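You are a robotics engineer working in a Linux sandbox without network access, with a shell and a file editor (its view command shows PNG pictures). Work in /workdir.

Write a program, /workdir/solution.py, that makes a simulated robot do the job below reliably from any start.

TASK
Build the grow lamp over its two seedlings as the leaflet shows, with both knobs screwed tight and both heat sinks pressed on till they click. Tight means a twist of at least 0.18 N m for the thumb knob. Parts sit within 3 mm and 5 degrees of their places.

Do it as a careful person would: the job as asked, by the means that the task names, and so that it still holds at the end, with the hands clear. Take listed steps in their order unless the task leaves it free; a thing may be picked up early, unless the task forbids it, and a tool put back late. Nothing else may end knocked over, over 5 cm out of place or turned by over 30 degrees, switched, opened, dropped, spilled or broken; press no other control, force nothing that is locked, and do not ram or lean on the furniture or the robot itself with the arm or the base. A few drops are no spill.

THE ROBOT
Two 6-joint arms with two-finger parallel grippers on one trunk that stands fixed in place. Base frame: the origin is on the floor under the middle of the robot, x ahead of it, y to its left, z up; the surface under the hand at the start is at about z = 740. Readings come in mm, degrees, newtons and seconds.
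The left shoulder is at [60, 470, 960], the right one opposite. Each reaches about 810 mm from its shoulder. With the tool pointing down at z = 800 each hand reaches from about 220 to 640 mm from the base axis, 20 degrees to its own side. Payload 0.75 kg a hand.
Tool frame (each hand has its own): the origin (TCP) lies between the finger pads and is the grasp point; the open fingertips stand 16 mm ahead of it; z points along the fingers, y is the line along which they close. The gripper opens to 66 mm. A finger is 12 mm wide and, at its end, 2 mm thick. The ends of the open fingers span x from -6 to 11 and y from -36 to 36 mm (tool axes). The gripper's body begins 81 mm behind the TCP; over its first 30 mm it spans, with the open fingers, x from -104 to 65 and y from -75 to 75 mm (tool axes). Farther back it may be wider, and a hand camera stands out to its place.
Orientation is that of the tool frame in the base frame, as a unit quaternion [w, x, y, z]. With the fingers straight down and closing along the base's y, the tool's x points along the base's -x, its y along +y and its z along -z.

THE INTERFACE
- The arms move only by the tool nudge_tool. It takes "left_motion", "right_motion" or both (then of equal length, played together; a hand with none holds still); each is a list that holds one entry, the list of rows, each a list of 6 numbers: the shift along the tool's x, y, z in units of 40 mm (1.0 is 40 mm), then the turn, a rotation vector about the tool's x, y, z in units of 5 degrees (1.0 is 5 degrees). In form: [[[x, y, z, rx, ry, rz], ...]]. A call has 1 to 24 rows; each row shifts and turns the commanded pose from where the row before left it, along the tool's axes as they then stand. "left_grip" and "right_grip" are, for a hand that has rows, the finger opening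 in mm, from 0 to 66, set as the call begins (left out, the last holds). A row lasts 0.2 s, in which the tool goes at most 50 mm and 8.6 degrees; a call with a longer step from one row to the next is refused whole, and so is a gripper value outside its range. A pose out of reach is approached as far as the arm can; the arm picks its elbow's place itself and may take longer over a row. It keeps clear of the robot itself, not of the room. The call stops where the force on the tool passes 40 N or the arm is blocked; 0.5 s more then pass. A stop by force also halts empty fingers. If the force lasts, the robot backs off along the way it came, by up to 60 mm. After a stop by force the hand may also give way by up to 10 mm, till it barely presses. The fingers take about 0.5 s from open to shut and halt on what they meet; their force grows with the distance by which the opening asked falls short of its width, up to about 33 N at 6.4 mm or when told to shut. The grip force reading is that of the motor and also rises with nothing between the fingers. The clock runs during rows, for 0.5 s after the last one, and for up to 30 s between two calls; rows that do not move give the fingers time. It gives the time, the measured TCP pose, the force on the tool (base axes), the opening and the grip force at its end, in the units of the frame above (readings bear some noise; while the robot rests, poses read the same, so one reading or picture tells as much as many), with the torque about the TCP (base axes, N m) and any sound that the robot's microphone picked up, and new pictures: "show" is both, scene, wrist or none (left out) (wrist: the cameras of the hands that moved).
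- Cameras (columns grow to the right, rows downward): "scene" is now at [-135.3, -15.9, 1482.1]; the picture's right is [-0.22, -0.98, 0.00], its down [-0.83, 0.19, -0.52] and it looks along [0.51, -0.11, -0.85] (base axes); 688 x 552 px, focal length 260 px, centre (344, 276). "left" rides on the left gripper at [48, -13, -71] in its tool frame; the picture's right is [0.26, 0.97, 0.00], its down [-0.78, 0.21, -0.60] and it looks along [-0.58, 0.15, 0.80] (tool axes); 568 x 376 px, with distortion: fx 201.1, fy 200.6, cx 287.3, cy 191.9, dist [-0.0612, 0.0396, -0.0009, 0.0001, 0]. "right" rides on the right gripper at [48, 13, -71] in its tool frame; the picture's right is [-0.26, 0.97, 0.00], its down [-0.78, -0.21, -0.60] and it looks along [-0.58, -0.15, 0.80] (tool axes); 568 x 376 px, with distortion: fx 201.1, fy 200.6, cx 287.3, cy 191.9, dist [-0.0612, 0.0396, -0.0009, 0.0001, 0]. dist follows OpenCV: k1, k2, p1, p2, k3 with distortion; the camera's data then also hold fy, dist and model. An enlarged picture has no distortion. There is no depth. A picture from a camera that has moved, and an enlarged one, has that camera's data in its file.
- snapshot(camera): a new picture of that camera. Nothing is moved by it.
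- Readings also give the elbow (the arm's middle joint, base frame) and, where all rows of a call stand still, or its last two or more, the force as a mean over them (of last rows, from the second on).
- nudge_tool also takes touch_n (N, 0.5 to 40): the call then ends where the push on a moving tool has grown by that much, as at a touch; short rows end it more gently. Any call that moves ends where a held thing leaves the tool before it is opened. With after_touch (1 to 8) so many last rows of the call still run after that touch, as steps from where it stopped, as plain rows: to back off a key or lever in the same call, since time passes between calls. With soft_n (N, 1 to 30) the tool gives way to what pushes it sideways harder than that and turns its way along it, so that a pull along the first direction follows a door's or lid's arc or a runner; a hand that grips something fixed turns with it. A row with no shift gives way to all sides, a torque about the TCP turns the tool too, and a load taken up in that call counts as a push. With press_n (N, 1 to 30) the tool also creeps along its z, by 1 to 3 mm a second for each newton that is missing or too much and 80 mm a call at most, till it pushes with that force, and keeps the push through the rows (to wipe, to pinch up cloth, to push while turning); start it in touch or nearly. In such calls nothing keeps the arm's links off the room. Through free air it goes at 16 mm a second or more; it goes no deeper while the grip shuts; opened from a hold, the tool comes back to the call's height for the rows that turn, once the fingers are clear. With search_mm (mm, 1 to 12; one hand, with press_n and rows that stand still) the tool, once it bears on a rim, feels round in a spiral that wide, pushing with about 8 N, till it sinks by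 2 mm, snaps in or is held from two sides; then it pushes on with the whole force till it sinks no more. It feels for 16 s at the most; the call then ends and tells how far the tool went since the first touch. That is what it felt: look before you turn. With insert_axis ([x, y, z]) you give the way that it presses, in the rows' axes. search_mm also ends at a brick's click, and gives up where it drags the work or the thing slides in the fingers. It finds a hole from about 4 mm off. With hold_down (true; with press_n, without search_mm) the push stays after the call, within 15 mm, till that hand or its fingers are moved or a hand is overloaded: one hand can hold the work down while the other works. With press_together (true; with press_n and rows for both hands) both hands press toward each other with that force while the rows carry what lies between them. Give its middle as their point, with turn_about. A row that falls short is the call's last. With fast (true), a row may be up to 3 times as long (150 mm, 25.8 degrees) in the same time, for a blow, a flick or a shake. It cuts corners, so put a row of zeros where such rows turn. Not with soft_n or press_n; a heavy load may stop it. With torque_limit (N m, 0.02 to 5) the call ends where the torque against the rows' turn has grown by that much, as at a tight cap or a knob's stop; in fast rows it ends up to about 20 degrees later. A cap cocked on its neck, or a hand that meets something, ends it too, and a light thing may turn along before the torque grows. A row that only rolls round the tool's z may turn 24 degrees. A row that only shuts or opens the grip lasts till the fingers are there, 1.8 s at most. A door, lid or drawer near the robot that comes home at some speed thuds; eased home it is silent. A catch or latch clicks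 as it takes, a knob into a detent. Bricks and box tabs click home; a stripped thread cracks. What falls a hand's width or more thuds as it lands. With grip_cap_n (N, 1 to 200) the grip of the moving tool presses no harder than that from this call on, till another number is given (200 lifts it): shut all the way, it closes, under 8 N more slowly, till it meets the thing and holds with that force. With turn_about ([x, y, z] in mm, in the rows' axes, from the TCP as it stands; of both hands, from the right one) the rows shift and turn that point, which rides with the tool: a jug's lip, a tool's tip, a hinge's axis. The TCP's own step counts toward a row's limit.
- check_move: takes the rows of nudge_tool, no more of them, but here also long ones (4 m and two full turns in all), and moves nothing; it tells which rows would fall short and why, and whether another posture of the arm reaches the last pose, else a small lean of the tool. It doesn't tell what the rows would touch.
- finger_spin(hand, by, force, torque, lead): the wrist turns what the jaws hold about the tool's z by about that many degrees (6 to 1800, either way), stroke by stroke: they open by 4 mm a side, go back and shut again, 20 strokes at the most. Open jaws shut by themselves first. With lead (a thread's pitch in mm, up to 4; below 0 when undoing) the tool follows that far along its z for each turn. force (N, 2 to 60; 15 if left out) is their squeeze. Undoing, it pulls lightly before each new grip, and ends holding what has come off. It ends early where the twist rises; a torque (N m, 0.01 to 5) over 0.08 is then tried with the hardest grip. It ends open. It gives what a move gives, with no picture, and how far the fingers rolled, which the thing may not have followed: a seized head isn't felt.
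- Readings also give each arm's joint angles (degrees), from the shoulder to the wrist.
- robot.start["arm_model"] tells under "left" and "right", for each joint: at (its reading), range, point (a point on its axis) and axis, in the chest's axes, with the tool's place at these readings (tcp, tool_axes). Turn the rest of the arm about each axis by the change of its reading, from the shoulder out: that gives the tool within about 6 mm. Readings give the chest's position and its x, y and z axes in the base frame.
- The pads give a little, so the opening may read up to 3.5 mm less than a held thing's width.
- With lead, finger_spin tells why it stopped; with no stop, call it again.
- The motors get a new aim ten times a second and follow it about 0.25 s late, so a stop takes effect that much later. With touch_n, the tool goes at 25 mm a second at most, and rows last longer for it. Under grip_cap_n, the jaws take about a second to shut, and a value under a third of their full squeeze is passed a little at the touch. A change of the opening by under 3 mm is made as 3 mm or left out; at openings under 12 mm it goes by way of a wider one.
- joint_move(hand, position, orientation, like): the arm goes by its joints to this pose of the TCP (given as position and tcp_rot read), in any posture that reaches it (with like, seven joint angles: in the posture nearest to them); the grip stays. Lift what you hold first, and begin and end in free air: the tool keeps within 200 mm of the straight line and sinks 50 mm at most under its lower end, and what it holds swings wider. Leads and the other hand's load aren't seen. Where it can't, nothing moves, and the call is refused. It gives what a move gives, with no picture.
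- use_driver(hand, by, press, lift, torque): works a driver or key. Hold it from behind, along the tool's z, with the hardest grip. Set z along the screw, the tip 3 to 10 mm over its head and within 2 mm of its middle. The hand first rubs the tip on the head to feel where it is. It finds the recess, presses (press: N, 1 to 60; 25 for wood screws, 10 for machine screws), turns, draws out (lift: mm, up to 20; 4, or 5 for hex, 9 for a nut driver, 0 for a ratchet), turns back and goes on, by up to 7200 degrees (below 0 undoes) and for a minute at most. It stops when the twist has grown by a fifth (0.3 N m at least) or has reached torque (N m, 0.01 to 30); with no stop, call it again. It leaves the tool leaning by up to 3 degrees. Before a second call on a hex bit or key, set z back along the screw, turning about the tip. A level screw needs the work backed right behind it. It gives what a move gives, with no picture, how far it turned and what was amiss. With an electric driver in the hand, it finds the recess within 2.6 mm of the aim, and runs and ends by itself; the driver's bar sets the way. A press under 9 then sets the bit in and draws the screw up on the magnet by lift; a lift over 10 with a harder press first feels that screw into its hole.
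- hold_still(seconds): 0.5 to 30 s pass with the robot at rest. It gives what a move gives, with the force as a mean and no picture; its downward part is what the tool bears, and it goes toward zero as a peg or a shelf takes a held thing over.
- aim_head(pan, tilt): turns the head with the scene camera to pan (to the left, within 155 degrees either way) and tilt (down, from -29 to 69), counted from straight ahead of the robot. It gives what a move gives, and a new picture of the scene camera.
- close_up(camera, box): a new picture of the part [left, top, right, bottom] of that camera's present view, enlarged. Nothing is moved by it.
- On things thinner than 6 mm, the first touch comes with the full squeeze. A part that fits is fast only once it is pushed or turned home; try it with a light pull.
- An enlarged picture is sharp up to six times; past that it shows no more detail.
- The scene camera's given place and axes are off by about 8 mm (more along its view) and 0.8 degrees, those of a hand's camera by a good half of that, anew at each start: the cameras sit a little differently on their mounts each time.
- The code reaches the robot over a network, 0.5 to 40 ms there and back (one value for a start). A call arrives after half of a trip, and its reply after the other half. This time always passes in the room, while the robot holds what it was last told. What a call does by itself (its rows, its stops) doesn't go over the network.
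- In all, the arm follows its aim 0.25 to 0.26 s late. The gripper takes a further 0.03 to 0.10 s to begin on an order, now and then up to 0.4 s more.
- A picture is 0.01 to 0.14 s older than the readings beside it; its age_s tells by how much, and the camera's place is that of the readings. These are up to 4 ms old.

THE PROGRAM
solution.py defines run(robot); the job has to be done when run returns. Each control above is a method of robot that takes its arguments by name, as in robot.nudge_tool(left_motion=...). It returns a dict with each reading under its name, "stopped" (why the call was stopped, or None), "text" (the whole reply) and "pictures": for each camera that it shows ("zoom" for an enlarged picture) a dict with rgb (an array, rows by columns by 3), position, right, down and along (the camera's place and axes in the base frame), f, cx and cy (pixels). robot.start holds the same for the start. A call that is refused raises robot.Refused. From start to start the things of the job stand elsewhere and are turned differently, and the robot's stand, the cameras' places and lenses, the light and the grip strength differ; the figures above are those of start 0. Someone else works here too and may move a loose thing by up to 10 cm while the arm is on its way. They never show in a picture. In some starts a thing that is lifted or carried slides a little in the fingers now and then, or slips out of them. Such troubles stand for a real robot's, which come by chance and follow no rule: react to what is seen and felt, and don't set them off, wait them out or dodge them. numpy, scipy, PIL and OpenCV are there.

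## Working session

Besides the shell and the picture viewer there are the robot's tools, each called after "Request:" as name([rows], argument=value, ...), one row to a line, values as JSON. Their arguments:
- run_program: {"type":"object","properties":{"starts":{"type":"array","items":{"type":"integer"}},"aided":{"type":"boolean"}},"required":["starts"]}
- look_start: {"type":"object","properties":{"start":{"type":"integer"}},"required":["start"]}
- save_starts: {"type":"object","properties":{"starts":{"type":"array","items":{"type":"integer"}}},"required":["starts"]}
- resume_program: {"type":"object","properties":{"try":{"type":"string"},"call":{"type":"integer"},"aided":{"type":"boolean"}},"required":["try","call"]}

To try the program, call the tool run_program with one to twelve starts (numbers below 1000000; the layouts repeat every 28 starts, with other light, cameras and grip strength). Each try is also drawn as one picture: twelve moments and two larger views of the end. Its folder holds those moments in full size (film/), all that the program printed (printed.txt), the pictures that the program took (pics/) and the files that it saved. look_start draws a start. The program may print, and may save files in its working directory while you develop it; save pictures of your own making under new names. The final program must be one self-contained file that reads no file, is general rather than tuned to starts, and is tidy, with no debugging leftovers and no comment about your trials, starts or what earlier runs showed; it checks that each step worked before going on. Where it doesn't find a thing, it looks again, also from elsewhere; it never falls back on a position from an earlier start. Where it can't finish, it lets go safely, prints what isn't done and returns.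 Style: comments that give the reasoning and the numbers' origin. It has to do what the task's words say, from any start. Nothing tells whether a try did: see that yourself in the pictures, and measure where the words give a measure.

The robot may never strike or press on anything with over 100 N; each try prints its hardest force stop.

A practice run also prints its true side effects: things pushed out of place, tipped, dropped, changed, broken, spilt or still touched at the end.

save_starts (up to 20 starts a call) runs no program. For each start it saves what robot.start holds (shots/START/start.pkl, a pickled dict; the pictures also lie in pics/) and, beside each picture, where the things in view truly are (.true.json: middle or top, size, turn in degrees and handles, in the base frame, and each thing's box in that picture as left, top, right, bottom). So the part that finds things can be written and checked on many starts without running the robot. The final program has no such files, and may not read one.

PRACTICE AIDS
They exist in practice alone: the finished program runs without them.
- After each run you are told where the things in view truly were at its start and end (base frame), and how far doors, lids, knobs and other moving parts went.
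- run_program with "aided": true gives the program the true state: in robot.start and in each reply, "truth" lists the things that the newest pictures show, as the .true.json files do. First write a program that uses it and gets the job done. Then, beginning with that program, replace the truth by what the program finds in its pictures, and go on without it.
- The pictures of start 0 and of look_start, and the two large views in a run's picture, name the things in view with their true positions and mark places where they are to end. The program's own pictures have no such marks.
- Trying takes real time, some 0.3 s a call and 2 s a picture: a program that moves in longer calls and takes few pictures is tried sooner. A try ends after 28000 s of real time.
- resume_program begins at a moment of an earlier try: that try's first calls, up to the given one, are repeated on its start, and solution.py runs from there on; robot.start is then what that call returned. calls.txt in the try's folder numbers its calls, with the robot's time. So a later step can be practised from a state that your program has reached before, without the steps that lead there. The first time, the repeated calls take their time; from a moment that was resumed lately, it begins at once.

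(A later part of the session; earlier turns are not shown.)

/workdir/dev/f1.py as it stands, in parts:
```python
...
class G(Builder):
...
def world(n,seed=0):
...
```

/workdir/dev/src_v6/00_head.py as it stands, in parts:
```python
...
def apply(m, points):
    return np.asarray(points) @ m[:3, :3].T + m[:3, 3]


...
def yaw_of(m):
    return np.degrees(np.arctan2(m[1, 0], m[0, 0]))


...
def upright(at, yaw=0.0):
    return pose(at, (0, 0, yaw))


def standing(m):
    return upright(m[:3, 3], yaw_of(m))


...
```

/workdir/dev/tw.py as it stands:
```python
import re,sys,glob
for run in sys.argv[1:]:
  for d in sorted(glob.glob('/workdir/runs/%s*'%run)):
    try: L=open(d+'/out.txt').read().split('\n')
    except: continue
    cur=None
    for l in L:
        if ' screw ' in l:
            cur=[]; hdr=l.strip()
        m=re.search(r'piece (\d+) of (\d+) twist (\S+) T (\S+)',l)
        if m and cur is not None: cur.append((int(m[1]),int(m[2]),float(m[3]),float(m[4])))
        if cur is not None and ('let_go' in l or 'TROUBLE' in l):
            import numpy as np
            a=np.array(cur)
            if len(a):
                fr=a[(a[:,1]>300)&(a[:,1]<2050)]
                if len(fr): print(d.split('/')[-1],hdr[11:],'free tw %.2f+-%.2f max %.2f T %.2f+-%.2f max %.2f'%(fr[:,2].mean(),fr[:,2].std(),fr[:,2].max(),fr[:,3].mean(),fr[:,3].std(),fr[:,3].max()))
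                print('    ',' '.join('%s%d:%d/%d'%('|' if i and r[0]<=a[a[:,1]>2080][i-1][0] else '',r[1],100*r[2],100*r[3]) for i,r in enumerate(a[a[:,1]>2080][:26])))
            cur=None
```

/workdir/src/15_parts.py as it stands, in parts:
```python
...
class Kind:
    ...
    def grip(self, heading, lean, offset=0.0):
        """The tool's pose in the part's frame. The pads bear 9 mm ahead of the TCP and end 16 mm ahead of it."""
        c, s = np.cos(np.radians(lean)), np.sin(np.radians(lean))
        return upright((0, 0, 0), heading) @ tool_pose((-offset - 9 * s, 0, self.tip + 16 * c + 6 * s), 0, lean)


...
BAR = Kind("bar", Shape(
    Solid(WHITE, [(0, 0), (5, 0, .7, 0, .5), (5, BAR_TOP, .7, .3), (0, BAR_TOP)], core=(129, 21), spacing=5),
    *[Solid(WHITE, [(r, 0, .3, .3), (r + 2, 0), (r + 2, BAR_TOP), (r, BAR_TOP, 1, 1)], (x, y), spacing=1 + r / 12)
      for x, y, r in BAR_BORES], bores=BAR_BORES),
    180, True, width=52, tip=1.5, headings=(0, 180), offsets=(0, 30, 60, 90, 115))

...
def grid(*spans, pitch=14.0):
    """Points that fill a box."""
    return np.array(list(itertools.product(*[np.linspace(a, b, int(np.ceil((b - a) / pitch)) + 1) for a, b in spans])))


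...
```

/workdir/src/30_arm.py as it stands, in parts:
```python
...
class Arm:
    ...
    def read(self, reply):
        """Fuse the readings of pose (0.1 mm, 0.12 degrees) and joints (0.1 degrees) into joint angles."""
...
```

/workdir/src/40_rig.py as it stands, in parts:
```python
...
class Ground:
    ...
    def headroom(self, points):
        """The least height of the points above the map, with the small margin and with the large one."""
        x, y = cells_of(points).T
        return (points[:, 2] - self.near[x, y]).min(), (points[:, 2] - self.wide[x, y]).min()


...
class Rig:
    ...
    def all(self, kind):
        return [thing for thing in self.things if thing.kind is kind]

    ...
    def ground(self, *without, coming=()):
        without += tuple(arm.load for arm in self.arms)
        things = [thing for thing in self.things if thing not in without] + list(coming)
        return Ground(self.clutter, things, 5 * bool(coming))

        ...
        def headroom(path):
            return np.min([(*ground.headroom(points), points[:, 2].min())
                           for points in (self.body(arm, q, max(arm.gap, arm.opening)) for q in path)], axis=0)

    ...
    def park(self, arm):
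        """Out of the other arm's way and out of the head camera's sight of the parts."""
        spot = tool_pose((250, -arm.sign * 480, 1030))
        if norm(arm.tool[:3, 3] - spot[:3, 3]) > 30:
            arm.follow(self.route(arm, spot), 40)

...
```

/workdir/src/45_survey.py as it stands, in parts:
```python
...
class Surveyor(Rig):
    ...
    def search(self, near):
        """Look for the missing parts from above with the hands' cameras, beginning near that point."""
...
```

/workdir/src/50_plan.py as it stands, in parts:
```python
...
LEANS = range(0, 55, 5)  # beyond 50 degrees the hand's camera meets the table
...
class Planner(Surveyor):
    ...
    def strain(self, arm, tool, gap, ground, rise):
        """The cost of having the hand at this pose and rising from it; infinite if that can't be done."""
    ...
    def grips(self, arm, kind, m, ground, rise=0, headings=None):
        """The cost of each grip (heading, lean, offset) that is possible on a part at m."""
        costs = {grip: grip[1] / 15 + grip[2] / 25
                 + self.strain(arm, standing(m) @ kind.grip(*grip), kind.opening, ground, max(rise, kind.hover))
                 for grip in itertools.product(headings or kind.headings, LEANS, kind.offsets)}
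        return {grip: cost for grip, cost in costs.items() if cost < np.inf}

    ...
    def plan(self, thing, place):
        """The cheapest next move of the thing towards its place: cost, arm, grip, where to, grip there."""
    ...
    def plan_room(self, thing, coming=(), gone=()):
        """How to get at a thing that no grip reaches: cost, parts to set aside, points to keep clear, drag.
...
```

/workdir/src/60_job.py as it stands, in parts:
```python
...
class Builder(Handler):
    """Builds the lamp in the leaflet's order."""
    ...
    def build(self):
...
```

View /workdir/runs/030_start58/film.png

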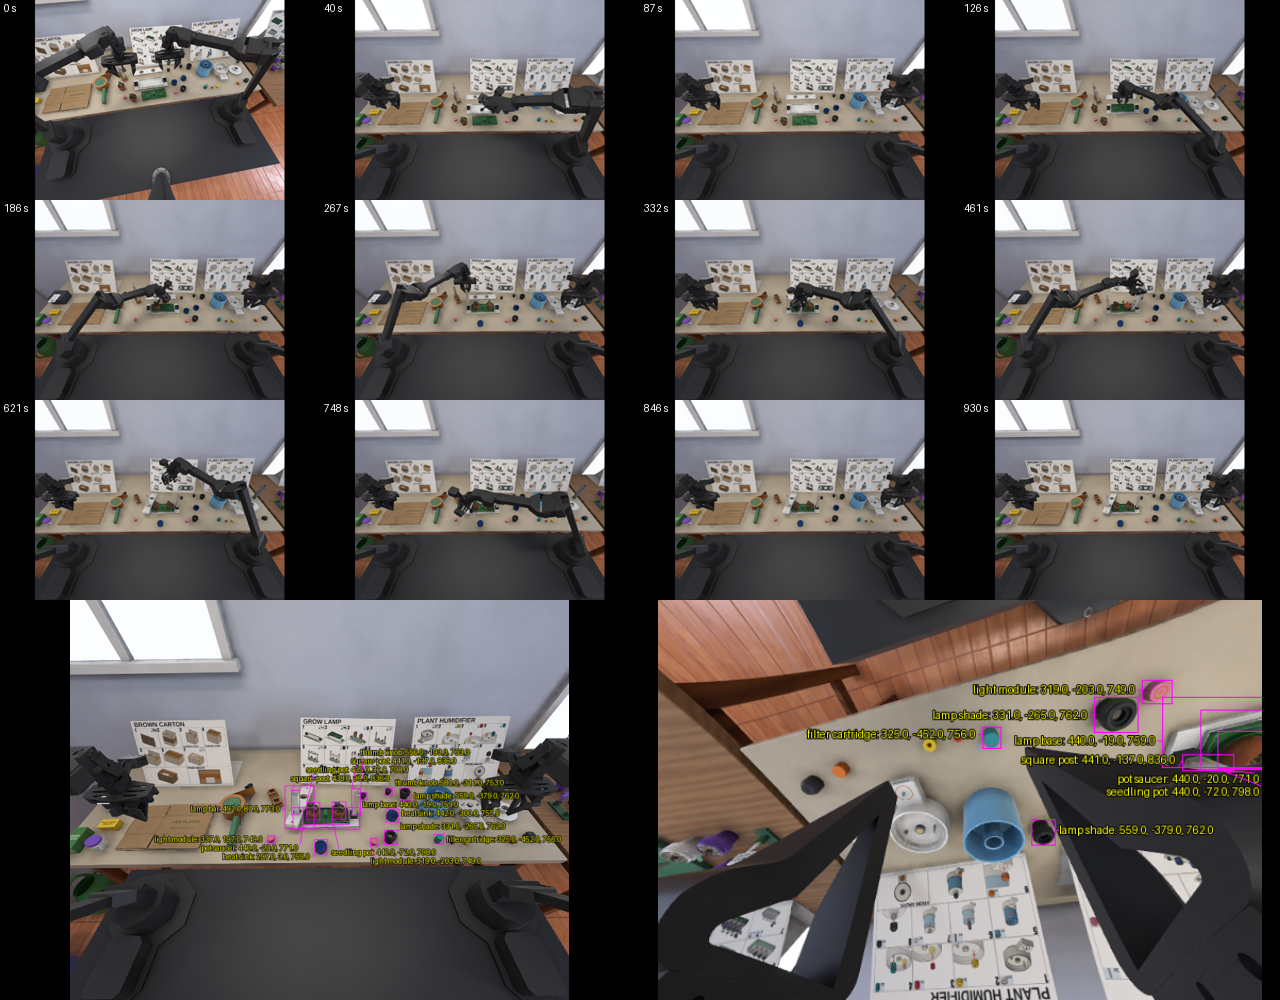

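```bash
cd /workdir; awk '/mount bar/{f=1} f' runs/030_start58/out.txt | head -130 | cut -c1-170 | awk '!/fit#/ || $0 !~ / 0\.[012][0-9] \[/'
```

```text
 220   362 mount bar place[444 -21 895]
 220   362   plan bar[578  -8 740] place[444 -21 895] -> (14.77,L,(180,20,115),place[444 -21 895],(180,20,115))
 220   362   pick L bar[578  -8 740] (180,20,115)
 223   372     fit#101 bar 0.93 [577.11  -9.38 739.2 ] yaw 91.4 tilt 0.1 d [-0.9  0.5 -0.8  0.1  0.1  0.1]
 227   379     glide 4 err [1.1 0.3 0.9] [-0.2 -0.1 -0. ]
 228   380     line z761.8 err [2.6 0.6 1.8] [-0.2 -0.3 -0. ] F [-14.1, 8.4, 3.5] 66.0
 229   381     line z757.8 err [2.8 1.1 3.2] [-0.3 -0.6  0.1] F [3.2, -1.6, 2.2] 66.0
 230   382     line z757.8 err [2.4 1.2 2.6] [-0.3 -0.5  0.1] F [1.8, -1.2, 2.1] 66.0
 231   383     grip (0, 200, 4) 52.0 24.6
 232   385     line z789.3 err [-2.5  1.8 -8.2] [0.6 0.8 0.2] F [1.1, -0.8, -6.6] 51.8
 232   385   put L place[444 -21 895] (180,20,115)
 234   390     line z959.0 err [-2.3 -0.3 -5.5] [0.7 0.6 0. ] F [12.3, -10.5, -1.1] 51.8
 235   390     fit#117 bar 0.89 [492.35 -38.97 883.07] yaw 90.9 tilt 26.6 d [-0.6  1.3 -1.8 -0.5 -1.9  0.2]
 236   390     fit#119 post 0.87 [ 443.73 -135.96  754.61] yaw 89.7 tilt 0.3 d [ 2.5  0.4  0.4 -0.   0.  -0. ]
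 238   396     fit#120 bar 0.92 [393.7  -27.59 881.71] yaw 90.9 tilt 30.0 d [-0.6 -0.  -0.5  0.  -4.1 -0. ]
 239   396     fit#121 post 0.83 [442.01  97.79 754.62] yaw -178.7 tilt 0.2 d [ 0.7 -1.  -0.8 -0.2  0.1  0.1]
 240   399       line z955.7 err [-4.1 -9.2 -2.5] [ 0.2 -0.5 -1.5] F [-1.4, -1.9, 1.8] 52.6
 241   400       line z951.7 err [-3.  -5.5  1. ] [-0.1 -0.3 -1.1] F [-5.3, 1.0, 2.3] 52.8
 245   406       glide 4 err [4.3 9.5 3.4] [-0.2  0.2  1.7]
 246   407       line z937.7 err [3.6 7.5 3.3] [-0.4 -0.1  1.4] F [0.2, 0.7, 3.7] 52.8
 247   408       line z933.7 err [4.3 6.8 7.1] [-0.6 -0.2  1.4] F [-1.4, 1.8, 7.1] 52.6
 247   408     tap L place[443 -21 895] [443.4 102.8 913.7] -> 27.09
 248   410     line z951.5 err [ 1.7  5.5 -2.2] [0.1 0.3 0.6] F [1.5, -0.8, -5.4] 52.2
 249   410     fit#123 bar 0.30 [457.4  -18.04 927.21] yaw 92.7 tilt 1.5 d [-0.7  0.3 -1.3 -0.3  1.1  0.2]
 249   410     fit#124 bar 0.37 [456.49 -19.99 932.6 ] yaw 92.0 tilt 3.3 d [-3.7 -0.2  3.9 -0.4 -3.8 -0.5]
 249   410     fit#125 bar 0.46 [454.9  -14.25 920.76] yaw 92.4 tilt 6.5 d [0.5 1.8 3.4 0.8 1.1 0. ]
 249   410     fit#127 bar 0.34 [455.93 -17.1  922.02] yaw 92.8 tilt 7.0 d [-2.   1.9  0.7 -0.2  0.6  0.3]
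 249   410     fit#131 bar 0.62 [456.84 -11.56 898.01] yaw 93.6 tilt 17.5 d [-4.   1.9  2.   0.6 -1.9  1.3]
 249   410     fit#133 bar 0.31 [455.23 -14.18 905.2 ] yaw 92.7 tilt 14.3 d [-2.8  2.2 -1.7  0.1  1.3  0.3]
 249   410     fit#136 bar 0.34 [456.57 -14.53 972.53] yaw 92.5 tilt 17.0 d [-0.2  0.4  2.7  0.1  0.6 -0. ]
 253   418       glide 4 err [-0.9 -0.4 -1.8] [0.3 0.  0. ]
 254   419       line z932.2 err [0.3 0.3 0.7] [0.  0.2 0.3] F [-4.9, 1.1, 4.6] 51.6
 255   420       line z928.2 err [1.6 0.9 5.6] [-0.3 -0.   0.4] F [-5.4, 0.5, 8.4] 51.6
 255   420     tap L place[443 -21 895] [444.8 108.1 908.2] -> 25.60
 256   421     line z945.0 err [ 0.2  1.2 -8.5] [ 0.7  0.6 -0. ] F [0.9, -1.4, -7.4] 51.8
 257   421     fit#137 bar 0.74 [444.77 -21.71 933.31] yaw 90.8 tilt 2.2 d [-0.8  1.3  4.1 -0.4  2.6  0. ]
 257   421     fit#139 bar 0.74 [445.82 -20.81 933.29] yaw 90.8 tilt 2.1 d [-0.1  0.3 -0.9 -0.5  2.6  0. ]
 261   428       glide 4 err [-0.8 -0.5  1.1] [-0.1 -0.1 -0. ]
 262   429       line z928.5 err [1.3 0.2 5.7] [-0.4 -0.   0.3] F [-6.4, 0.9, 10.5] 51.6
 262   429     tap L place[443 -21 895] [447.  106.9 904.5] -> 29.73
 263   430     line z945.3 err [ -2.    0.4 -11.9] [ 1.1  0.9 -0.2] F [1.1, -0.7, -6.6] 51.6
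 264   430     fit#140 bar 0.70 [444.88 -22.67 922.02] yaw 90.9 tilt 1.5 d [-0.8  0.  -1.  -0.3 -0.7 -0. ]
 264   430     fit#141 bar 0.71 [447.09 -23.64 922.01] yaw 91.1 tilt 1.5 d [-1.8 -1.8  3.9 -0.2 -0.6  0.2]
 264   430     fit#142 bar 0.89 [443.69 -21.88 922.08] yaw 90.7 tilt 1.5 d [ 0.1  0.9 -5.9 -0.4 -0.7 -0.2]
 268   436       glide 4 err [-1.2 -1.   0.1] [-0.  -0.2 -0.2]
 269   438       line z929.3 err [ 0.5 -0.2  5. ] [-0.4 -0.2  0.1] F [-4.7, -0.4, 9.8] 51.6
 269   438     tap L place[443 -21 895] [448.8 109.5 905.3] -> 28.97
 270   439     line z945.3 err [ -1.5  -0.2 -11.3] [ 0.7  0.5 -0.3] F [1.8, -3.9, -7.3] 51.6
 271   439     fit#143 bar 0.74 [443.5  -19.83 925.05] yaw 90.2 tilt 0.4 d [ 0.1  0.6  0.2  0.1  0.2 -0. ]
 271   439     fit#145 bar 0.87 [444.19 -19.97 925.02] yaw 90.3 tilt 0.4 d [-0.1  0.  -4.7  0.1  0.2  0. ]
 275   445       glide 4 err [0.5 1.  0.1] [0.1 0.2 0.2]
 276   446       line z929.1 err [2.1 1.2 4.7] [-0.3 -0.   0.3] F [-1.8, -0.9, 8.9] 51.6
 276   446     tap L place[443 -21 895] [445.9 107.9 905.1] -> 28.74
 277   448     line z945.1 err [ -1.8   0.2 -11.8] [ 1.   0.7 -0.2] F [1.7, -2.3, -7.0] 51.6
 278   448     fit#146 bar 0.73 [443.21 -20.91 923.32] yaw 90.4 tilt 1.1 d [ 0.1 -0.3 -0.1  0.1 -0.   0. ]
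 278   448     fit#148 bar 0.72 [442.01 -20.99 923.35] yaw 90.4 tilt 1.0 d [ 0.   0.9 -5.1 -0.1 -0.  -0. ]
 279   450       glide 1 err [-0.4 -0.3 -0. ] [0.  0.1 0.1]
 280   450       line z929.2 err [1.1 0.  4.7] [-0.4 -0.   0.2] F [-2.0, -1.3, 9.0] 51.6
 280   450     tap L place[443 -21 895] [449.4 107.  905.2] -> 28.66
 281   452     line z945.0 err [ -2.7  -0.7 -12.3] [ 1.   0.7 -0.3] F [0.3, -0.5, -6.8] 51.6
 282   452     fit#149 bar 0.88 [445.99 -22.23 923.71] yaw 90.9 tilt 0.8 d [-0.1 -0.5  0.2 -0.1  0.1 -0. ]
 284   458     line z949.0 err [ 2.9  2.6 61.5] [-4.3 -2.9  0.2] F [1.3, -0.8, 22.8] 51.8
 289   464     line z964.0 err [ 0.9 -9.1 54.5] [-3.9 -0.8 -0.1] F [4.8, -9.3, 14.5] 51.4
```

```bash
cd /workdir; for d in runs/02[7-9]_* runs/030_*; do [ -f $d/out.txt ] || continue; python3 - $d <<'E'
import sys,re
d=sys.argv[1]; L=open(d+'/out.txt').read().split('\n')
try: i=next(k for k,l in enumerate(L) if 'mount bar' in l)
except StopIteration: print(d,'no bar'); sys.exit()
j=next((k for k in range(i+1,len(L)) if 'CHECKPOINT' in L[k]),len(L))
S=L[i:j]
picks=[re.search(r'pick (\w) bar.*?(\(.*\))',l).groups() for l in S if re.search(r'pick \w bar',l)]
g=[l.split()[-2:] for l in S if 'grip (0' in l]
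p=next((k for k,l in enumerate(S) if ' put ' in l),None)
t=[(float(m.group(1)),float(m.group(2))) for l in S[p or 0:] for m in [re.search(r'fit#\d+ bar (\S+) .*tilt (\S+)',l)] if m and float(m.group(1))>.6][:2]
print(d[5:],picks,g,t,'taps',sum(' tap ' in l for l in S),'drag',sum(' drag ' in l for l in L))
E
done
```

```text
027_start14 [('L', '(180,15,90)')] [['51.5', '33.1']] [(0.9, 0.6), (0.9, 0.3)] taps 8 drag 1
027_start20 [('L', '(180,20,115)')] [] [(0.92, 0.2)] taps 0 drag 0
027_start21 [('L', '(180,15,60)')] [['51.5', '27.2']] [(0.83, 0.8), (0.83, 0.3)] taps 1 drag 0
027_start27 [('R', '(0,35,0)'), ('R', '(0,35,0)'), ('R', '(0,35,0)'), ('R', '(0,35,0)'), ('R', '(0,30,30)')] [['51.5', '29.9'], ['51.5', '29.9'], ['51.5', '30.0'], ['51.5', '29.8'], ['51.8', '29.7']] [(0.8, 0.8), (0.88, 0.9)] taps 0 drag 1
028_start10 [('R', '(0,10,90)')] [['51.5', '32.8']] [(0.93, 0.2), (0.91, 0.2)] taps 1 drag 0
028_start11 [('L', '(180,30,30)'), ('L', '(180,30,30)')] [['51.8', '33.4'], ['51.8', '32.6']] [(0.81, 0.3), (0.85, 0.4)] taps 24 drag 0
runs/028_start12 no bar
runs/028_start13 no bar
028_start15 [('R', '(0,35,30)')] [['51.7', '32.9']] [(0.76, 3.9), (0.78, 8.2)] taps 13 drag 1
runs/028_start20 no bar
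028_start21 [('L', '(180,15,60)')] [['51.5', '26.9']] [(0.83, 0.8), (0.83, 0.1)] taps 1 drag 0
028_start27 [('R', '(0,35,0)')] [['51.5', '30.2']] [(0.85, 0.9), (0.87, 0.4)] taps 1 drag 1
029_start44 [('L', '(180,10,60)'), ('L', '(180,0,90)')] [['51.3', '33.4']] [(0.84, 0.8), (0.86, 0.7)] taps 1 drag 0
029_start45 [('R', '(0,25,60)')] [['51.6', '31.5']] [(0.86, 0.3), (0.87, 0.7)] taps 2 drag 0
029_start46 [('L', '(180,15,30)')] [['51.8', '33.6']] [(0.9, 0.3), (0.89, 0.3)] taps 1 drag 0
029_start47 [('R', '(0,15,90)'), ('L', '(180,25,115)')] [['51.4', '32.9'], ['51.8', '33.0']] [(0.94, 0.0), (0.89, 0.1)] taps 1 drag 0
030_start38 [('R', '(0,20,60)')] [['51.3', '32.1']] [(0.75, 0.5), (0.72, 0.3)] taps 1 drag 0
030_start50 [('L', '(180,5,115)'), ('R', '(0,15,90)')] [['44.6', '32.0'], ['51.3', '32.0']] [(0.95, 0.3), (0.86, 0.1)] taps 1 drag 1
030_start51 [('L', '(180,25,0)')] [['51.5', '29.5']] [(0.77, 0.7), (0.67, 0.5)] taps 1 drag 1
030_start52 [('L', '(180,10,0)')] [['51.5', '33.2']] [(0.82, 0.2), (0.93, 0.1)] taps 4 drag 0
030_start53 [('R', '(0,25,0)')] [['51.4', '33.2']] [(0.92, 0.9), (0.93, 0.5)] taps 1 drag 1
030_start54 [('L', '(180,25,0)')] [['51.5', '27.7']] [(0.84, 0.8), (0.88, 0.2)] taps 1 drag 0
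030_start58 [('L', '(180,20,115)')] [['52.0', '24.6']] [(0.89, 26.6), (0.92, 30.0)] taps 12 drag 0
030_start59 [('L', '(180,10,0)')] [['51.4', '30.9']] [(0.83, 0.4), (0.89, 0.3)] taps 1 drag 0
```

```bash
cd /workdir; cp -r src dev/src_v7; cat dev/f1.py
```

```text
"""Kinematic dry run of the whole job: python3 f1.py [-v] layouts..."""
import sys,pickle,glob,json,time,traceback
ROOT='/workdir/'
exec(''.join(open(f).read() for f in sorted(glob.glob(ROOT+'src/*.py'))))
np.set_printoptions(precision=1,suppress=True,linewidth=200)
NAMES={'lamp base':BASE,'pot saucer':SAUCER,'lamp bar':BAR,'square post':POST,'seedling pot':POT,'lamp shade':SHADE,'light module':MODULE,'thumb knob':KNOB,'heat sink':SINK,'post holder':HOLDER}
class Fake:
    def __init__(s,n): s.start=pickle.load(open(ROOT+'shots/%d/start.pkl'%n,'rb'))
class S: calls=0; rows=0; out=''; turned=0; ends={}; worst=99; rng=None
def follow(a,path,pace=30.,learn=.6,**o):
    rows=a.paced(path,pace) if pace else path; S.calls+=-(-len(rows)//24); S.rows+=len(rows); who=sys._getframe(1).f_code.co_name
    sl=min(a.slack(a.true_pose(q)) for q in rows)
    if sl<-5 and who!='press': S.out+=' [slack %.0f %s]'%(sl,sys._getframe(2).f_code.co_name)
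    y=yaw_of(a.tool); q0=a.q; a.plan=np.array(rows[-1]); a.q=a.plan.copy()
    if who=='stroke' and not learn:
        S.turned=sys._getframe(1).f_locals['knob'].turned+12; a.twist=.05+.3*(S.turned>2170); S.back=12*(S.turned>2170)
    if who=='press': a.q=q0; a.rig.snapped=True
    if a.load: a.load.pose=a.tool@a.hold
    a.aim=a.chain(a.q)[2]
def grip(a,opening,force=200,rows=1):
    a.opening=float(opening); a.gap=opening or S.kind.width-1; S.calls+=1; S.rows+=4; return a.gap
Arm.follow=follow; Arm.grip=grip
class G(Builder):
    def call(s,*a,**k): pass
    def sight(s,arm,t,**k):
        if not t.measured and S.noise: t.pose=upright(t.at+S.rng.normal(0,1,3)*(2,2,0),yaw_of(t.pose)+S.rng.normal(0,2 if t.kind.radius>40 else 8))
        if t.kind is KNOB and sys._getframe(1).f_code.co_name=='stroke': t.pose=t.pose@upright((0,0,0),S.back)
        t.measured=True; return True
    def sight_load(s,arm): pass
    def sight_mark(s,arm,place,mark,kind,earlier=()):
        view=s.masked(View(arm.lens,arm.tool@arm.mount),arm,arm.tool); focus=place.focus(mark)
        e=view.outline(mark.kind.shape,mark.pose,s.others(mark))[0]; w=e.weight[norm(apply(mark.pose,e.at)-focus,axis=1)<kind.surround].sum()
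        if w<14: S.out+='(w%d)'%w
        return view if w>8 else None
    def tap(s,arm,place,tool):
        h=Builder.tap(s,arm,place,tool); return h if not arm.load.kind.thread else 10 if norm((tool@arm.hold-place.pose)[:2,3])>3 else 6.5
    def sits(s,arm,t,place): t.pose=shifted(t.pose,(0,0,place.pose[2,3]-t.at[2])); return True
    def survey(s,near):
        for a in s.arms: s.park(a)
    def forget(s,t):
        if t.kind is KNOB: Builder.forget(s,t)
    def press(s,*a):
        S.out+=' press:%s%d'%(s.best_grip(FINS,a[0].pose,s.ground(a[0]))[1].name[0],s.best_grip(FINS,a[0].pose,s.ground(a[0]))[2][1]); return Builder.press(s,*a)
    def drags(s,*a):
        for o in Builder.drags(s,*a): S.ends[id(o[2])]=o; yield o
    def drag(s,bar,arm,tools):
        m=S.ends[id(tools)][3]; S.out+=' drag:%s%d'%(arm.name[0],10*len(tools)-20); p=bar.pose; Builder.drag(s,bar,arm,tools); bar.pose=m; bar.measured=False
    def screw(s,knob,place):
        n=S.calls; r=Builder.screw(s,knob,place); S.out+='/%s%.0f:%d'%(s.active.name[0],180-tilt_of(s.active.tool),S.calls-n)+('DOUBT' if s.doubts else ''); return r
    def pick(s,arm,t,grip):
        S.kind=t.kind; S.out+=' %s:%s%d'%(t.kind.name.split()[-1][:3],arm.name[0],grip[1])+('@%d'%grip[2] if grip[2] else '')
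        r=Builder.pick(s,arm,t,grip); S.out+='' if r else '?'; return r
    def put(s,arm,place,grip):
        S.out+='' if place.carrier else '>'; Builder.put(s,arm,place,grip)
    def route(s,arm,goal):
        try: return Builder.route(s,arm,goal)
        except Trouble: S.fail=(s,arm,goal); pickle.dump((arm.name,arm.q,goal),open('/tmp/route.pkl','wb')); raise
    def recover(s): raise RuntimeError
def world(n,seed=0):
    g=G(Fake(n)); T=json.load(open(ROOT+'shots/%d/pics/000_scene.true.json'%n))['things']; S.rng=np.random.default_rng(seed+n); S.noise=seed>0
    g.things=[Thing(NAMES[t['name']],upright((*t['centre'][:2],t['foot_top_z'][0]),t['yaw'])) for t in T if t['name'] in NAMES]
    if not g.all(HOLDER):
        P=g.all(POST); d=P[1].at-P[0].at; g.things.append(Thing(HOLDER,upright((*(P[0].at+d/2)[:2],TABLE),np.degrees(np.arctan2(d[1],d[0]))-90)))
    g.base=B=g.all(BASE)[0]; B.fitted=True; g.clutter,g.table=pickle.load(open(ROOT+'dev/clutter28.pkl','rb'))[n]
    if S.noise:
        for a in g.arms: a.zero=S.rng.normal(0,1,6)*(.5,.4,.4,1.5,1,1.5)
    return g
if __name__=='__main__':
  seed=int(sys.argv[1])
  for n in map(int,sys.argv[2:]):
    g=world(n,seed); S.calls=S.rows=0; S.out='%2d'%n; t0=time.time()
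    if g.missing(): S.out+=' MISSING %s'%[k.name for k in g.missing()]
    try:
        for a in g.arms: g.park(a)
        g.build(); g.withdraw()
    except RuntimeError: S.out+=' XXX'
    except Exception as e: S.out+=' XXX '+(str(e) if isinstance(e,Trouble) else traceback.format_exc())
    print(S.out,'| %d calls %d rows %.0fs'%(S.calls,S.rows,time.time()-t0),flush=True)
```

```bash
cd /workdir/dev; cat > f2.py <<'E'
"""dry run up to the bar: python3 f2.py offsets seed layouts"""
import sys
A=sys.argv; sys.argv=['x']; __name__='m'
exec(open('/workdir/dev/f1.py').read())
if A[1]!='-': BAR.offsets=eval(A[1])
class Done(Exception): pass
def fasten(s,p): raise Done
G.fasten=fasten
for n in map(int,A[3:]):
    g=world(n,int(A[2])); S.calls=S.rows=0; S.out='%2d'%n; t0=time.time()
    try:
        for a in g.arms: g.park(a)
        g.build()
    except Done: pass
    except RuntimeError: S.out+=' XXX'
    except Exception as e: S.out+=' XXX '+(str(e) if isinstance(e,Trouble) else traceback.format_exc())
    print(S.out,'| %d calls %.0fs'%(S.calls,time.time()-t0),flush=True)
E
export OMP_NUM_THREADS=1; (python3 f2.py "(0,30,60)" 0 $(seq 0 27) > /tmp/a.txt 2>&1 &  python3 f2.py "(0,30,60,85)" 0 $(seq 0 27) > /tmp/b.txt 2>&1; wait); cat /tmp/a.txt | cut -c1-200; echo; cat /tmp/b.txt | grep "@85\|XXX" | cut -c1-200
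```

```text
 0 sau:r0 pot:r10 pot:l10 pos:l0> pos:r0 pos:l20 bar:r15@60 | 141 calls 10s
 1 sau:l0 pot:l5 pot:l30 pos:l30 pos:l0 bar:l20@60 | 120 calls 6s
 2 sau:r0 drag:r30 pot:r15 pot:l0 sin:r0> pos:l0> pos:r0 pos:l5 bar:r20@60 | 170 calls 18s
 3 sau:l0 pot:l0 pot:l0 pos:l15 pos:l0 bar:l10 | 123 calls 8s
 4 sau:l0 pot:l0 pot:l10 pos:l15 pos:l0 bar:l10 | 122 calls 7s
 5 sau:r0 pot:r0 pot:l15 pos:l0> pos:r0 pos:l5 bar:r15@30 | 143 calls 13s
 6 sau:l0 drag:l50 pot:l0 pot:l0 mod:l5> pos:l15 pos:l5 bar:l20 | 146 calls 14s
 7 sau:r0 drag:r70 pot:l25 pot:l0 pos:l5> pos:r0 pos:l20 bar:r15 | 150 calls 13s
 8 sau:l5 drag:r70 pot:l15 pot:l0 mod:r0> pos:l0> pos:r0 pos:l5 bar:r20 | 169 calls 20s
 9 sau:l0 drag:l10 pot:l5 pot:l0 mod:r0> pos:l30 pos:l0 bar:l15@60 | 147 calls 11s
10 sau:r0 pot:l25 pot:l5 pos:l0> pos:r0 pos:l10 bar:r20@60 | 143 calls 14s
11 sau:r0 pot:l25 pot:l5 mod:l0> kno:l45> pos:l0> pos:r0 pos:l10 bar:l20@60 | 179 calls 19s
12 sau:l0 drag:l10 pot:l15 pot:l15 pos:l45 pos:l5 bar:l30@60 | 130 calls 6s
13 sau:r0 pot:l10 pot:r35 pos:l0> pos:r0 pos:l10 bar:r20@30 | 146 calls 12s
14 sau:l0 pos:l0> drag:l50 pot:l5 pot:l0 pos:l30 pos:l0 bar:l15@60 | 145 calls 9s
15 sau:l5 drag:r50 pot:l15 pot:l0 sin:r0> pos:l0> pos:r0 pos:l0 bar:r25@30 | 172 calls 19s
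16 sau:l0 drag:l10 pot:l5 pot:l0 sha:r0> sin:r5> pos:l30 pos:l15 bar:l15 | 165 calls 19s
17 sau:l0 drag:r50 pot:l15 pot:l10 pos:l40 pos:l0 bar:r20@60 | 131 calls 7s
18 sau:l5 pot:l15 pot:l0 pos:l0> pos:r0 pos:l5 bar:l30 | 140 calls 10s
19 sau:r0 drag:r50 pot:l25 pot:l5 mod:l0> pos:l20> pos:r0 pos:l35 bar:r15@30 | 167 calls 16s
20 sau:l20 drag:l30 pot:l25 pos:l5> pot:l20 pos:r0 pos:l0 bar:l30@30 | 147 calls 9s
21 sau:r0 pot:l0 pot:l0> pot:r0 kno:r45> sin:r0> pos:l0> pos:r0 pos:l0 bar:l15@60 | 198 calls 19s
22 sau:l0 drag:l70 pot:l0 pot:l0 mod:r0> pos:l25 pos:l0 bar:l5 | 147 calls 13s
23 sau:l0 drag:l50 pot:l10 pot:l0 kno:r0> pos:l35 pos:l0 bar:l25 | 147 calls 14s
24 sau:l0 pot:l0 pot:l0 mod:l0> pos:l10 pos:l0 bar:l5 | 137 calls 10s
25 sau:r0 drag:r50 pot:r10 pot:l40 mod:r0> kno:r0> pos:l0> pos:r0 pos:l25 bar:r15 | 188 calls 27s
26 sau:l0 drag:l50 pot:l0 pot:l0 sha:r0> pos:l15 pos:l0 bar:l10 | 150 calls 14s
27 sau:r20 sha:r0> drag:r130 pot:l0> pot:r10 pot:l30 kno:r0> pos:l15> pos:r5 pos:l35 bar:r35 | 206 calls 19s

 0 sau:r0 pot:r10 pot:l10 pos:l0> pos:r0 pos:l20 bar:r15@85 | 141 calls 10s
 1 sau:l0 pot:l5 pot:l30 pos:l30 pos:l0 bar:l15@85 | 120 calls 6s
 2 sau:r0 pot:r15 pot:l0 sin:r0> pos:l0> pos:r0 pos:l5 bar:l25@85 | 160 calls 15s
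 7 sau:r0 pot:l25 pot:l0 pos:l5> pos:r0 pos:l20 bar:r20@85 | 143 calls 10s
12 sau:l0 drag:l10 pot:l15 pot:l15 pos:l45 pos:l5 bar:l20@85 | 130 calls 6s
14 sau:l0 drag:l30 pot:l5 pot:l0 pos:l30 pos:l0 bar:l20@85 | 128 calls 7s
20 sau:l20 drag:l30 pot:l25 pos:l5> pot:l20 pos:r0 pos:l0 bar:l10@85 | 147 calls 9s
26 sau:l0 pot:l0 pot:l0 sha:r0> pos:l15 pos:l0 bar:l30@85 | 142 calls 10s
```

```bash
cd /workdir/dev; cat > f3.py <<'E'
"""bar moved after the posts stand: which offsets are needed"""
import sys
A=sys.argv; sys.argv=['x']; __name__='m'
exec(open('/workdir/dev/f1.py').read())
class Done(Exception): pass
def mount(s,kind,place):
    if kind is BAR: S.place=place; raise Done
    return Builder.mount(s,kind,place)
G.mount=mount
for n in map(int,A[1:]):
    BAR.offsets=(0,30,60)
    g=world(n,0); S.calls=S.rows=0; S.out='%2d'%n; t0=time.time()
    try:
        for a in g.arms: g.park(a)
        g.build()
    except Done: pass
    bar=g.all(BAR)[0]; m0=bar.pose; out=[]; ground=g.ground(bar)
    for k in range(200):
        if len(out)==5: break
        a=S.rng.uniform(0,6.3); r=S.rng.uniform(40,100); bar.pose=upright(m0[:3,3]+(r*np.cos(a),r*np.sin(a),0),yaw_of(m0)+S.rng.uniform(-12,12))
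        if ground.headroom(apply(bar.pose,grid((-134,134),(-26,26),(1,1),pitch=8)))[0]<0: continue
        res=''
        for o in ((0,30,60),(0,30,60,90),(0,30,60,90,115)):
            BAR.offsets=o
            res+='g' if g.plan(bar,S.place)[0]<np.inf else 'd' if g.plan_room(bar)[0]<np.inf else 'X'
        out.append(res)
    print(n,out,'%.0fs'%(time.time()-t0),flush=True)
E
export OMP_NUM_THREADS=1; (timeout 560 python3 f3.py $(seq 0 13) > /tmp/a.txt 2>&1 &  timeout 560 python3 f3.py $(seq 14 27) > /tmp/b.txt 2>&1; wait); cat /tmp/a.txt /tmp/b.txt | cut -c1-200
```

```text
0 ['ddd', 'ggg', 'ddd', 'ggg', 'XXg'] 19s
1 ['ddd', 'ggg', 'ddd', 'ggg', 'dgg'] 9s
2 ['ggg', 'ggg', 'ddd', 'ddd', 'ddg'] 38s
3 ['ddg', 'ddg', 'ddg', 'ddd', 'ggg'] 28s
4 ['ggg', 'ddd', 'ddd', 'ggg', 'ddd'] 24s
5 ['ddd', 'ggg', 'ddd', 'ddd', 'ggg'] 51s
6 ['ggg', 'dgg', 'ddd', 'ggg', 'ddd'] 18s
7 ['ggg', 'ggg', 'ggg', 'ggg', 'ggg'] 12s
8 ['ggg', 'dgg', 'ddd', 'ggg', 'ggg'] 28s
9 ['ddd', 'XXX', 'ddd', 'Xdd', 'ddd'] 18s
10 ['ddd', 'ddd', 'dgg', 'ggg', 'Xgg'] 37s
11 ['ggg', 'ggg', 'ggg', 'ggg', 'ggg'] 22s
12 ['XXX', 'XXX', 'ddd', 'XXX', 'XXX'] 10s
13 ['ggg', 'ggg', 'ggg', 'ggg', 'ggg'] 13s
14 ['ddg', 'XXX', 'Xdd', 'XXX', 'XXX'] 13s
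15 ['ggg', 'ddd', 'ggg', 'dgg', 'dgg'] 29s
16 ['ggg', 'ggg', 'XXg', 'ggg', 'ddd'] 22s
17 ['ddd', 'ddd', 'ddg', 'dgg', 'ddd'] 20s
18 ['ddd', 'ddd', 'dgg', 'ddd', 'ddg'] 21s
19 ['ddd', 'dgg', 'ddd', 'ddg', 'ddd'] 44s
20 ['XXd', 'XXX', 'ggg', 'ddd', 'ddd'] 12s
21 ['ggg', 'ggg', 'ddd', 'ddd', 'ddd'] 41s
22 ['ggg', 'ggg', 'ggg', 'ggg', 'ggg'] 12s
23 ['dgg', 'ddg', 'dgg', 'ggg', 'ddg'] 25s
24 ['ggg', 'ggg', 'ggg', 'ggg', 'ggg'] 11s
25 ['ggg', 'ddg', 'ddd', 'ddd', 'ddd'] 59s
26 ['ggg', 'ddd', 'ggg', 'dgg', 'ggg'] 25s
27 ['ggg', 'dgg', 'ddd', 'ggg', 'ggg'] 39s
```

```bash
cd /workdir; python3 - <<'E'
import re
p='src/15_parts.py'; s=open(p).read()
s=s.replace("offsets=(0, 30, 60, 90, 115))","offsets=(0, 30, 60, 90))"); open(p,'w').write(s)
p='src/50_plan.py'; s=open(p).read()
old=s[s.index("        costs = {grip: grip[1] / 15"):s.index("        return {grip: cost for grip, cost in costs.items() if cost < np.inf}")]
new='''        # More than 60 mm off its middle the bar may swing in a weak grip: a last resort, never planned ahead.
        last_resort = np.inf if ground.spare else 10
        costs = {(heading, lean, offset): lean / 15 + (offset / 25 if offset <= 60 else last_resort)
                 + self.strain(arm, standing(m) @ kind.grip(heading, lean, offset), kind.opening, ground,
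                               max(rise, kind.hover))
                 for heading, lean, offset in itertools.product(headings or kind.headings, LEANS, kind.offsets)}
'''
s=s.replace(old,new); open(p,'w').write(s)
E
cat dev/sm.sh; for d in runs/030_*; do bash dev/sm.sh $d; done 2>&1 | cut -c1-420; python3 dev/tw.py 030 | cut -c1-200; python3 dev/slides.py 030
```

```text
#!/bin/bash
# summary of taps per run
for r in "$@"; do echo "== $r"; awk '/ put /{printf "\n%s %s%s:",$1,$4,$NF} / mount /{printf "\n[%s]",$4} / tap /{printf " %.1f",$NF} /sits.*False/{printf " NOTSIT"} /TROUBLE|heard|!!/{sub(/^ *[0-9]+ +[0-9]+ +/,""); sub(/!! nudge_tool None ..heard: /,""); printf " <%s>",substr($0,1,50)}' /workdir/runs/$r/out.txt | tr -s ' ' | awk '/^\[/{k=$0;next}NF{printf "%s%s; ",k,$0;k=""}' | cut -c1-${W:-1100}; echo; done
== runs/030_start38
awk: fatal: cannot open file `/workdir/runs/runs/030_start38/out.txt' for reading: No such file or directory

== runs/030_start50
awk: fatal: cannot open file `/workdir/runs/runs/030_start50/out.txt' for reading: No such file or directory

== runs/030_start51
awk: fatal: cannot open file `/workdir/runs/runs/030_start51/out.txt' for reading: No such file or directory

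== runs/030_start52
awk: fatal: cannot open file `/workdir/runs/runs/030_start52/out.txt' for reading: No such file or directory

== runs/030_start53
awk: fatal: cannot open file `/workdir/runs/runs/030_start53/out.txt' for reading: No such file or directory

== runs/030_start54
awk: fatal: cannot open file `/workdir/runs/runs/030_start54/out.txt' for reading: No such file or directory

== runs/030_start58
awk: fatal: cannot open file `/workdir/runs/runs/030_start58/out.txt' for reading: No such file or directory

== runs/030_start59
awk: fatal: cannot open file `/workdir/runs/runs/030_start59/out.txt' for reading: No such file or directory

030_start38 crew knob[456  88 917] place[457  86 910] free tw 0.05+-0.03 max 0.10 T 0.05+-0.02 max 0.08
     2100:7/8 2145:6/10 2157:11/8 2169:11/20 2181:25/32 2193:20/22 |2205:25/36
030_start38 crew knob[ 439 -145  916] place[ 438 -146  910] free tw 0.05+-0.03 max 0.10 T 0.07+-0.02 max 0.10
     2100:6/5 2145:4/5 2157:6/5 2169:16/24 2181:20/27 |2193:17/25 |2205:22/30
030_start50 crew knob[450 210 916] place[447 211 909] free tw 0.05+-0.03 max 0.14 T 0.06+-0.02 max 0.09
     2100:6/8 2145:8/5 2157:4/9 2169:15/18 2181:24/30 2193:27/30 |2205:10/18
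030_start50 crew knob[442 -24 916] place[441 -25 909] free tw 0.06+-0.04 max 0.13 T 0.10+-0.02 max 0.13
     2145:-2/9 |2157:6/5 2169:11/14 2181:11/25 2193:18/26 |2205:19/46
030_start51 crew knob[435 153 916] place[433 154 909] free tw 0.05+-0.02 max 0.09 T 0.04+-0.02 max 0.08
     2100:9/1 2145:6/3 2157:9/8 2169:18/24 2181:28/37 2193:22/30 |2205:24/38
030_start51 crew knob[459 -80 915] place[458 -80 909] free tw 0.03+-0.03 max 0.10 T 0.06+-0.02 max 0.10
     2100:0/5 2145:-2/10 2157:0/4 2169:0/5 2181:3/10 2193:5/17 2205:13/19 |2217:27/37 2229:10/24 |2241:28/40
030_start52 crew knob[428 229 916] place[425 229 910] free tw 0.06+-0.03 max 0.15 T 0.06+-0.02 max 0.10
     2100:4/4 2145:3/8 2157:7/8 2169:18/23 2181:19/30 |2193:17/27
030_start52 crew knob[423  -7 916] place[422  -8 910] free tw 0.02+-0.04 max 0.09 T 0.11+-0.04 max 0.16
     2145:6/10 |2157:0/7 2169:15/26 2181:22/33 |2193:13/23
030_start53 crew knob[439 -36 916] place[438 -35 910] free tw 0.04+-0.03 max 0.10 T 0.05+-0.03 max 0.11
     2145:2/8 |2157:2/1 2169:9/19 2181:22/30 2193:31/39 |2205:17/28
030_start53 crew knob[ 439 -269  916] place[ 437 -270  909] free tw 0.03+-0.05 max 0.11 T 0.05+-0.02 max 0.11
     2100:-1/3 2145:6/6 2157:8/5 2169:16/22 2181:23/28 2193:27/36 |2205:28/37
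030_start54 crew knob[428 226 916] place[427 226 910] free tw 0.06+-0.04 max 0.14 T 0.07+-0.02 max 0.11
     2100:7/6 2145:4/6 2157:8/7 2169:12/18 2181:23/23 2193:26/31 |2205:33/51 2217:25/47 |2229:28/38
030_start54 crew knob[440  -8 917] place[438  -9 910] free tw 0.06+-0.03 max 0.11 T 0.11+-0.05 max 0.16
     2115:9/13 |2145:14/5 2157:8/1 2169:15/15 2181:28/30 2193:33/43 |2205:33/45
030_start59 crew knob[451 222 916] place[449 223 909] free tw 0.05+-0.04 max 0.13 T 0.06+-0.02 max 0.11
     2100:7/8 2145:8/5 2157:6/5 2169:9/22 2181:23/36 2193:16/22 |2205:36/37
030_start59 crew knob[417 -12 915] place[416 -12 910] free tw 0.05+-0.03 max 0.11 T 0.08+-0.04 max 0.13
     2085:4/5 |2145:7/8 2157:1/9 2169:13/15 2181:18/28 2193:18/35 2205:12/19 |2217:21/28 |2229:23/41
030_start38 17 saucer@59(x-1 z4 r2) saucer@59(x-1 z-4 r2) pot@81(x1 z4 r-0) bar@225(x-1 z5 r0) bar@225(x-0 z-4 r0) heat sink@705(x0 z0 r-5)
030_start50 16 pot@111(x-1 z-5 r-0) post@161(x-0 z6 r0) bar@263(x-2 z-0 r-7) knob@300(x-0 z5 r0) knob@300(x-0 z-5 r0) knob@309(x0 z5 r-0) knob@309(x0 z-5 r-0) knob@311(x-0 z5 r-0) knob@311(x-0 z-5 r-0) knob@319(x-0 z5 r-1) knob@319(x0 z-5 r-1) shade@632(x0 z5 r-0) shade@632(x0 z-5 r-0)
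030_start51 15 saucer@56(x2 z3 r6) saucer@56(x0 z-4 r3) pot@114(x-0 z4 r-0) pot@114(x-0 z-6 r-0) post@160(x-2 z4 r1) post@160(x-0 z-5 r1) post@184(x-4 z4 r-0) bar@222(x-1 z4 r1) bar@222(x0 z-5 r0) bar@225(x-1 z4 r0) bar@225(x0 z-5 r-0) knob@383(x1 z5 r-0) knob@383(x1 z-5 r-0) knob@392(x-0 z5 r-0) knob@392(x0 z-5 r0)
030_start52 17 saucer@67(x-1 z-4 r-2) pot@87(x1 z-6 r-0) pot@114(x0 z4 r0) pot@114(x0 z-6 r0) knob@408(x-1 z5 r0) knob@408(x-1 z-5 r0) knob@418(x-0 z5 r-0) knob@418(x0 z-5 r-0) knob@420(x0 z5 r0) knob@420(x0 z-5 r-0) knob@428(x-0 z5 r-1) knob@428(x0 z-5 r-1)
030_start53 18 saucer@60(x-0 z-4 r0) pot@104(x2 z4 r-0) pot@104(x2 z-6 r-0) pot@132(x0 z5 r0) pot@132(x0 z-5 r0) knob@373(x0 z6 r0) knob@373(x0 z-4 r0) knob@381(x-0 z5 r-0) knob@381(x0 z-5 r-0) knob@383(x-0 z5 r-0) knob@383(x0 z-5 r-0) knob@391(x-0 z5 r-0) knob@391(x-0 z-5 r-0) knob@566(x-0 z5 r-0) knob@566(x-0 z-5 r-0) knob@584(x0 z-4 r-2) shade@699(x-0 z6 r-0) shade@699(x-0 z-4 r-0)
030_start54 16 pot@110(x-2 z4 r-0) pot@110(x-2 z-6 r-0) shade@134(x-1 z5 r-0) shade@134(x-1 z-5 r-0) knob@293(x-0 z5 r-0) knob@293(x0 z-5 r-0) shade@632(x-1 z5 r0) shade@632(x-1 z-5 r0) shade@660(x-0 z6 r0) shade@660(x-0 z-4 r0)
030_start58 8 saucer@56(x1 z-4 r3) pot@104(x0 z4 r-0) pot@104(x0 z-6 r-0) post@202(x-2 z3 r0) post@202(x-5 z3 r-2) post@202(x0 z-6 r0) bar@238(x-1 z-0 r-4) bar@257(x-1 z4 r3) bar@264(x-2 z4 r-1) bar@264(x0 z-6 r-1) bar@271(x-0 z-5 r0) bar@278(x0 z-5 r-0) DROP bar
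030_start59 16 saucer@56(x-0 z4 r1) saucer@56(x0 z-4 r3) pot@75(x0 z5 r0) pot@75(x0 z-5 r-0) pot@102(x-0 z4 r0) pot@102(x-0 z-6 r0)
```

```bash
cd /workdir; bash dev/sm.sh $(cd runs; ls -d 030_*) | cut -c1-1000
```

```text
== 030_start38
[saucer]57 R(270,0,0): 0.6; [pot]79 L(225,5,0): -0.7; [pot]104 L(300,0,0):; 124 R(330,0,0): -0.4; [post]151 L(270,0,0): -0.8; [post]178 L(270,10,0):; 199 R(0,0,0): -0.2; [bar]223 R(0,20,60): -0.1; 254 R(75,0,0):; 275 L(225,0,0): 9.3 9.7 6.7; 408 R(315,0,0): 8.9 6.2; [shade]547 R(330,20,0): 0.7; [shade]573 R(225,40,0): 0.0; [light]602 L(285,10,0): 9.6 0.5; [light]634 R(75,0,0): 0.6; [heat]657 R(330,20,0): 1.6 <snap']>; [heat]692 R(315,25,0): 3.6 1.6 <snap']>; 

== 030_start50
[saucer]65 L(270,0,0): 0.0; [pot]85 L(225,0,0): 0.1; [pot]109 L(225,0,0): -1.4; 137 R(60,0,0):; [post]159 L(270,0,0): -0.4; [post]183 L(180,25,0): 0.5; [bar]221 R(60,15,0):; 260 R(0,15,90): 0.5; 298 L(240,25,0): 10.5 8.0; 439 R(60,10,0): 9.7 7.1; [shade]630 L(225,0,0): -1.2; [shade]662 R(330,25,0): 3.2; [light]688 L(285,0,0): -0.2; [light]712 R(300,25,0): 0.7; [heat]737 L(270,0,0): 0.1 <snap']>; [heat]769 L(195,25,0): 0.6 <snap']>; 

== 030_start51
[saucer]54 L(270,0,0): -0.3; [pot]90 L(225,0,0): -0.6; [pot]112 L(210,10,0): -0.9; 138 R(60,0,0):; [post]158 L(270,0,0): -0.7; [post]182 L(180,40,0): 20.9 0.9; [bar]219 L(180,25,0): 1.9; 250 L(135,0,0): 9.4 7.0; 381 R(315,0,0): 9.4 6.7; [shade]518 R(315,35,0): -1.6; [shade]547 R(330,15,0): -1.0; [light]575 L(270,0,0): -0.4; [light]599 L(300,20,0): 5.7 0.5; [heat]628 L(180,10,0): 0.3 <snap']>; [heat]660 R(315,15,0): 0.5 <snap']>; 

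== 030_start52
[saucer]54 L(270,0,0): 6.0 0.8; [pot]85 L(225,0,0): -1.5; [pot]112 L(225,0,0): -1.5; 136 L(300,0,0):; [post]154 L(270,0,0): 0.2; [post]181 L(180,15,0): -1.6; [bar]206 L(180,10,0): 22.7 22.7 22.6 -0.5; 260 R(75,15,0):; 282 L(240,0,0): 8.8 6.2; 406 R(60,20,0): 9.2 6.6; [shade]597 R(90,5,0):; 619 L(225,0,0): 0.5; [shade]651 R(330,25,0): 2.6; [light]682 L(45,0,0): 0.3; [light]706 R(30,25,0): 1.2; [heat]736 L(165,10,0): 0.5 <snap']>; [heat]769 R(345,25,0): 1.3 <snap']>; 

== 030_start53
[saucer]58 R(270,0,0): 0.3; [pot]102 R(315,10,0): -1.0; [pot]130 L(300,30,0):; 150 R(300,0,0): -1.2; 176 R(60,0,0):; 197 R(60,0,0):; [post]228 L(180,25,0): 23.6 20.7 21.3 22.3 1.1; [post]288 L(270,20,0):; 308 R(270,0,0): -0.3; [bar]339 R(0,25,0): -0.1; 371 R(75,5,0): 8.3 6.0; 564 R(30,0,0): 9.6 6.6; [shade]697 R(315,0,0): -0.2; [shade]725 R(315,0,0): 0.0; [light]754 R(0,0,0): 0.2; [light]778 R(150,0,0): -0.2; [heat]799 R(300,0,0): 1.2 <snap']>; [heat]834 R(330,20,0): 0.4 <snap']>; 

== 030_start54
[saucer]55 L(270,0,0): 5.8 0.1; [pot]86 L(225,0,0): 0.1; [pot]108 L(210,10,0): -0.4; 132 R(45,0,0):; [post]152 L(270,0,0): -1.1; [post]177 L(180,15,0): 23.2 23.0 20.2 -0.3; [bar]228 L(180,25,0): 0.0; 262 R(60,0,0):; 281 L(240,0,0): 8.5 5.8; 421 R(45,20,0): 9.9 7.2; [shade]630 L(210,20,0): -0.8; [shade]657 R(330,25,0): 0.3; [light]687 L(300,0,0): -0.1; [light]711 R(195,25,0): 6.2 0.4; [heat]743 L(210,0,0): 0.4 <snap']>; [heat]777 R(330,25,0): 0.8 <snap']>; 

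== 030_start58
[saucer]54 R(270,0,0): 1.0; [pot]78 L(225,0,0): 0.6; [pot]102 L(225,25,0): 5.0 -1.2; 132 R(0,0,0):; [post]151 L(270,0,0): -0.6; [post]178 L(270,5,0):; 200 R(270,0,0): -0.5; [bar]232 L(180,20,115): 27.1 25.6 29.7 29.0 28.7 28.7 65.7 65.5 65.3 56.7 56.9 58.2 <!! nudge_tool stopped in row 3 (left hand): the he> <TROUBLE the bar slipped out of the fingers> <TROUBLE no loose bar is to be seen>; 

== 030_start59
[saucer]54 L(270,0,0): 0.0; [pot]73 L(240,0,0): -1.3; [pot]99 L(225,0,0): -0.8; [post]124 L(270,0,0): -0.3; [post]153 L(270,15,0): -0.4; [bar]184 L(180,10,0): 0.2; 219 R(60,0,0):; 240 L(240,0,0): 9.4 6.9; 378 R(330,10,0): 8.5 5.8; [shade]561 L(210,10,0): -0.4; [shade]589 R(330,25,0): -0.8; [light]619 L(330,0,0): 1.1; [light]643 L(210,0,0): 0.6; [heat]669 R(60,0,0):; 691 L(240,0,0): 0.7 <snap']>; [heat]725 R(0,25,0): 0.9 <snap']>; 
```

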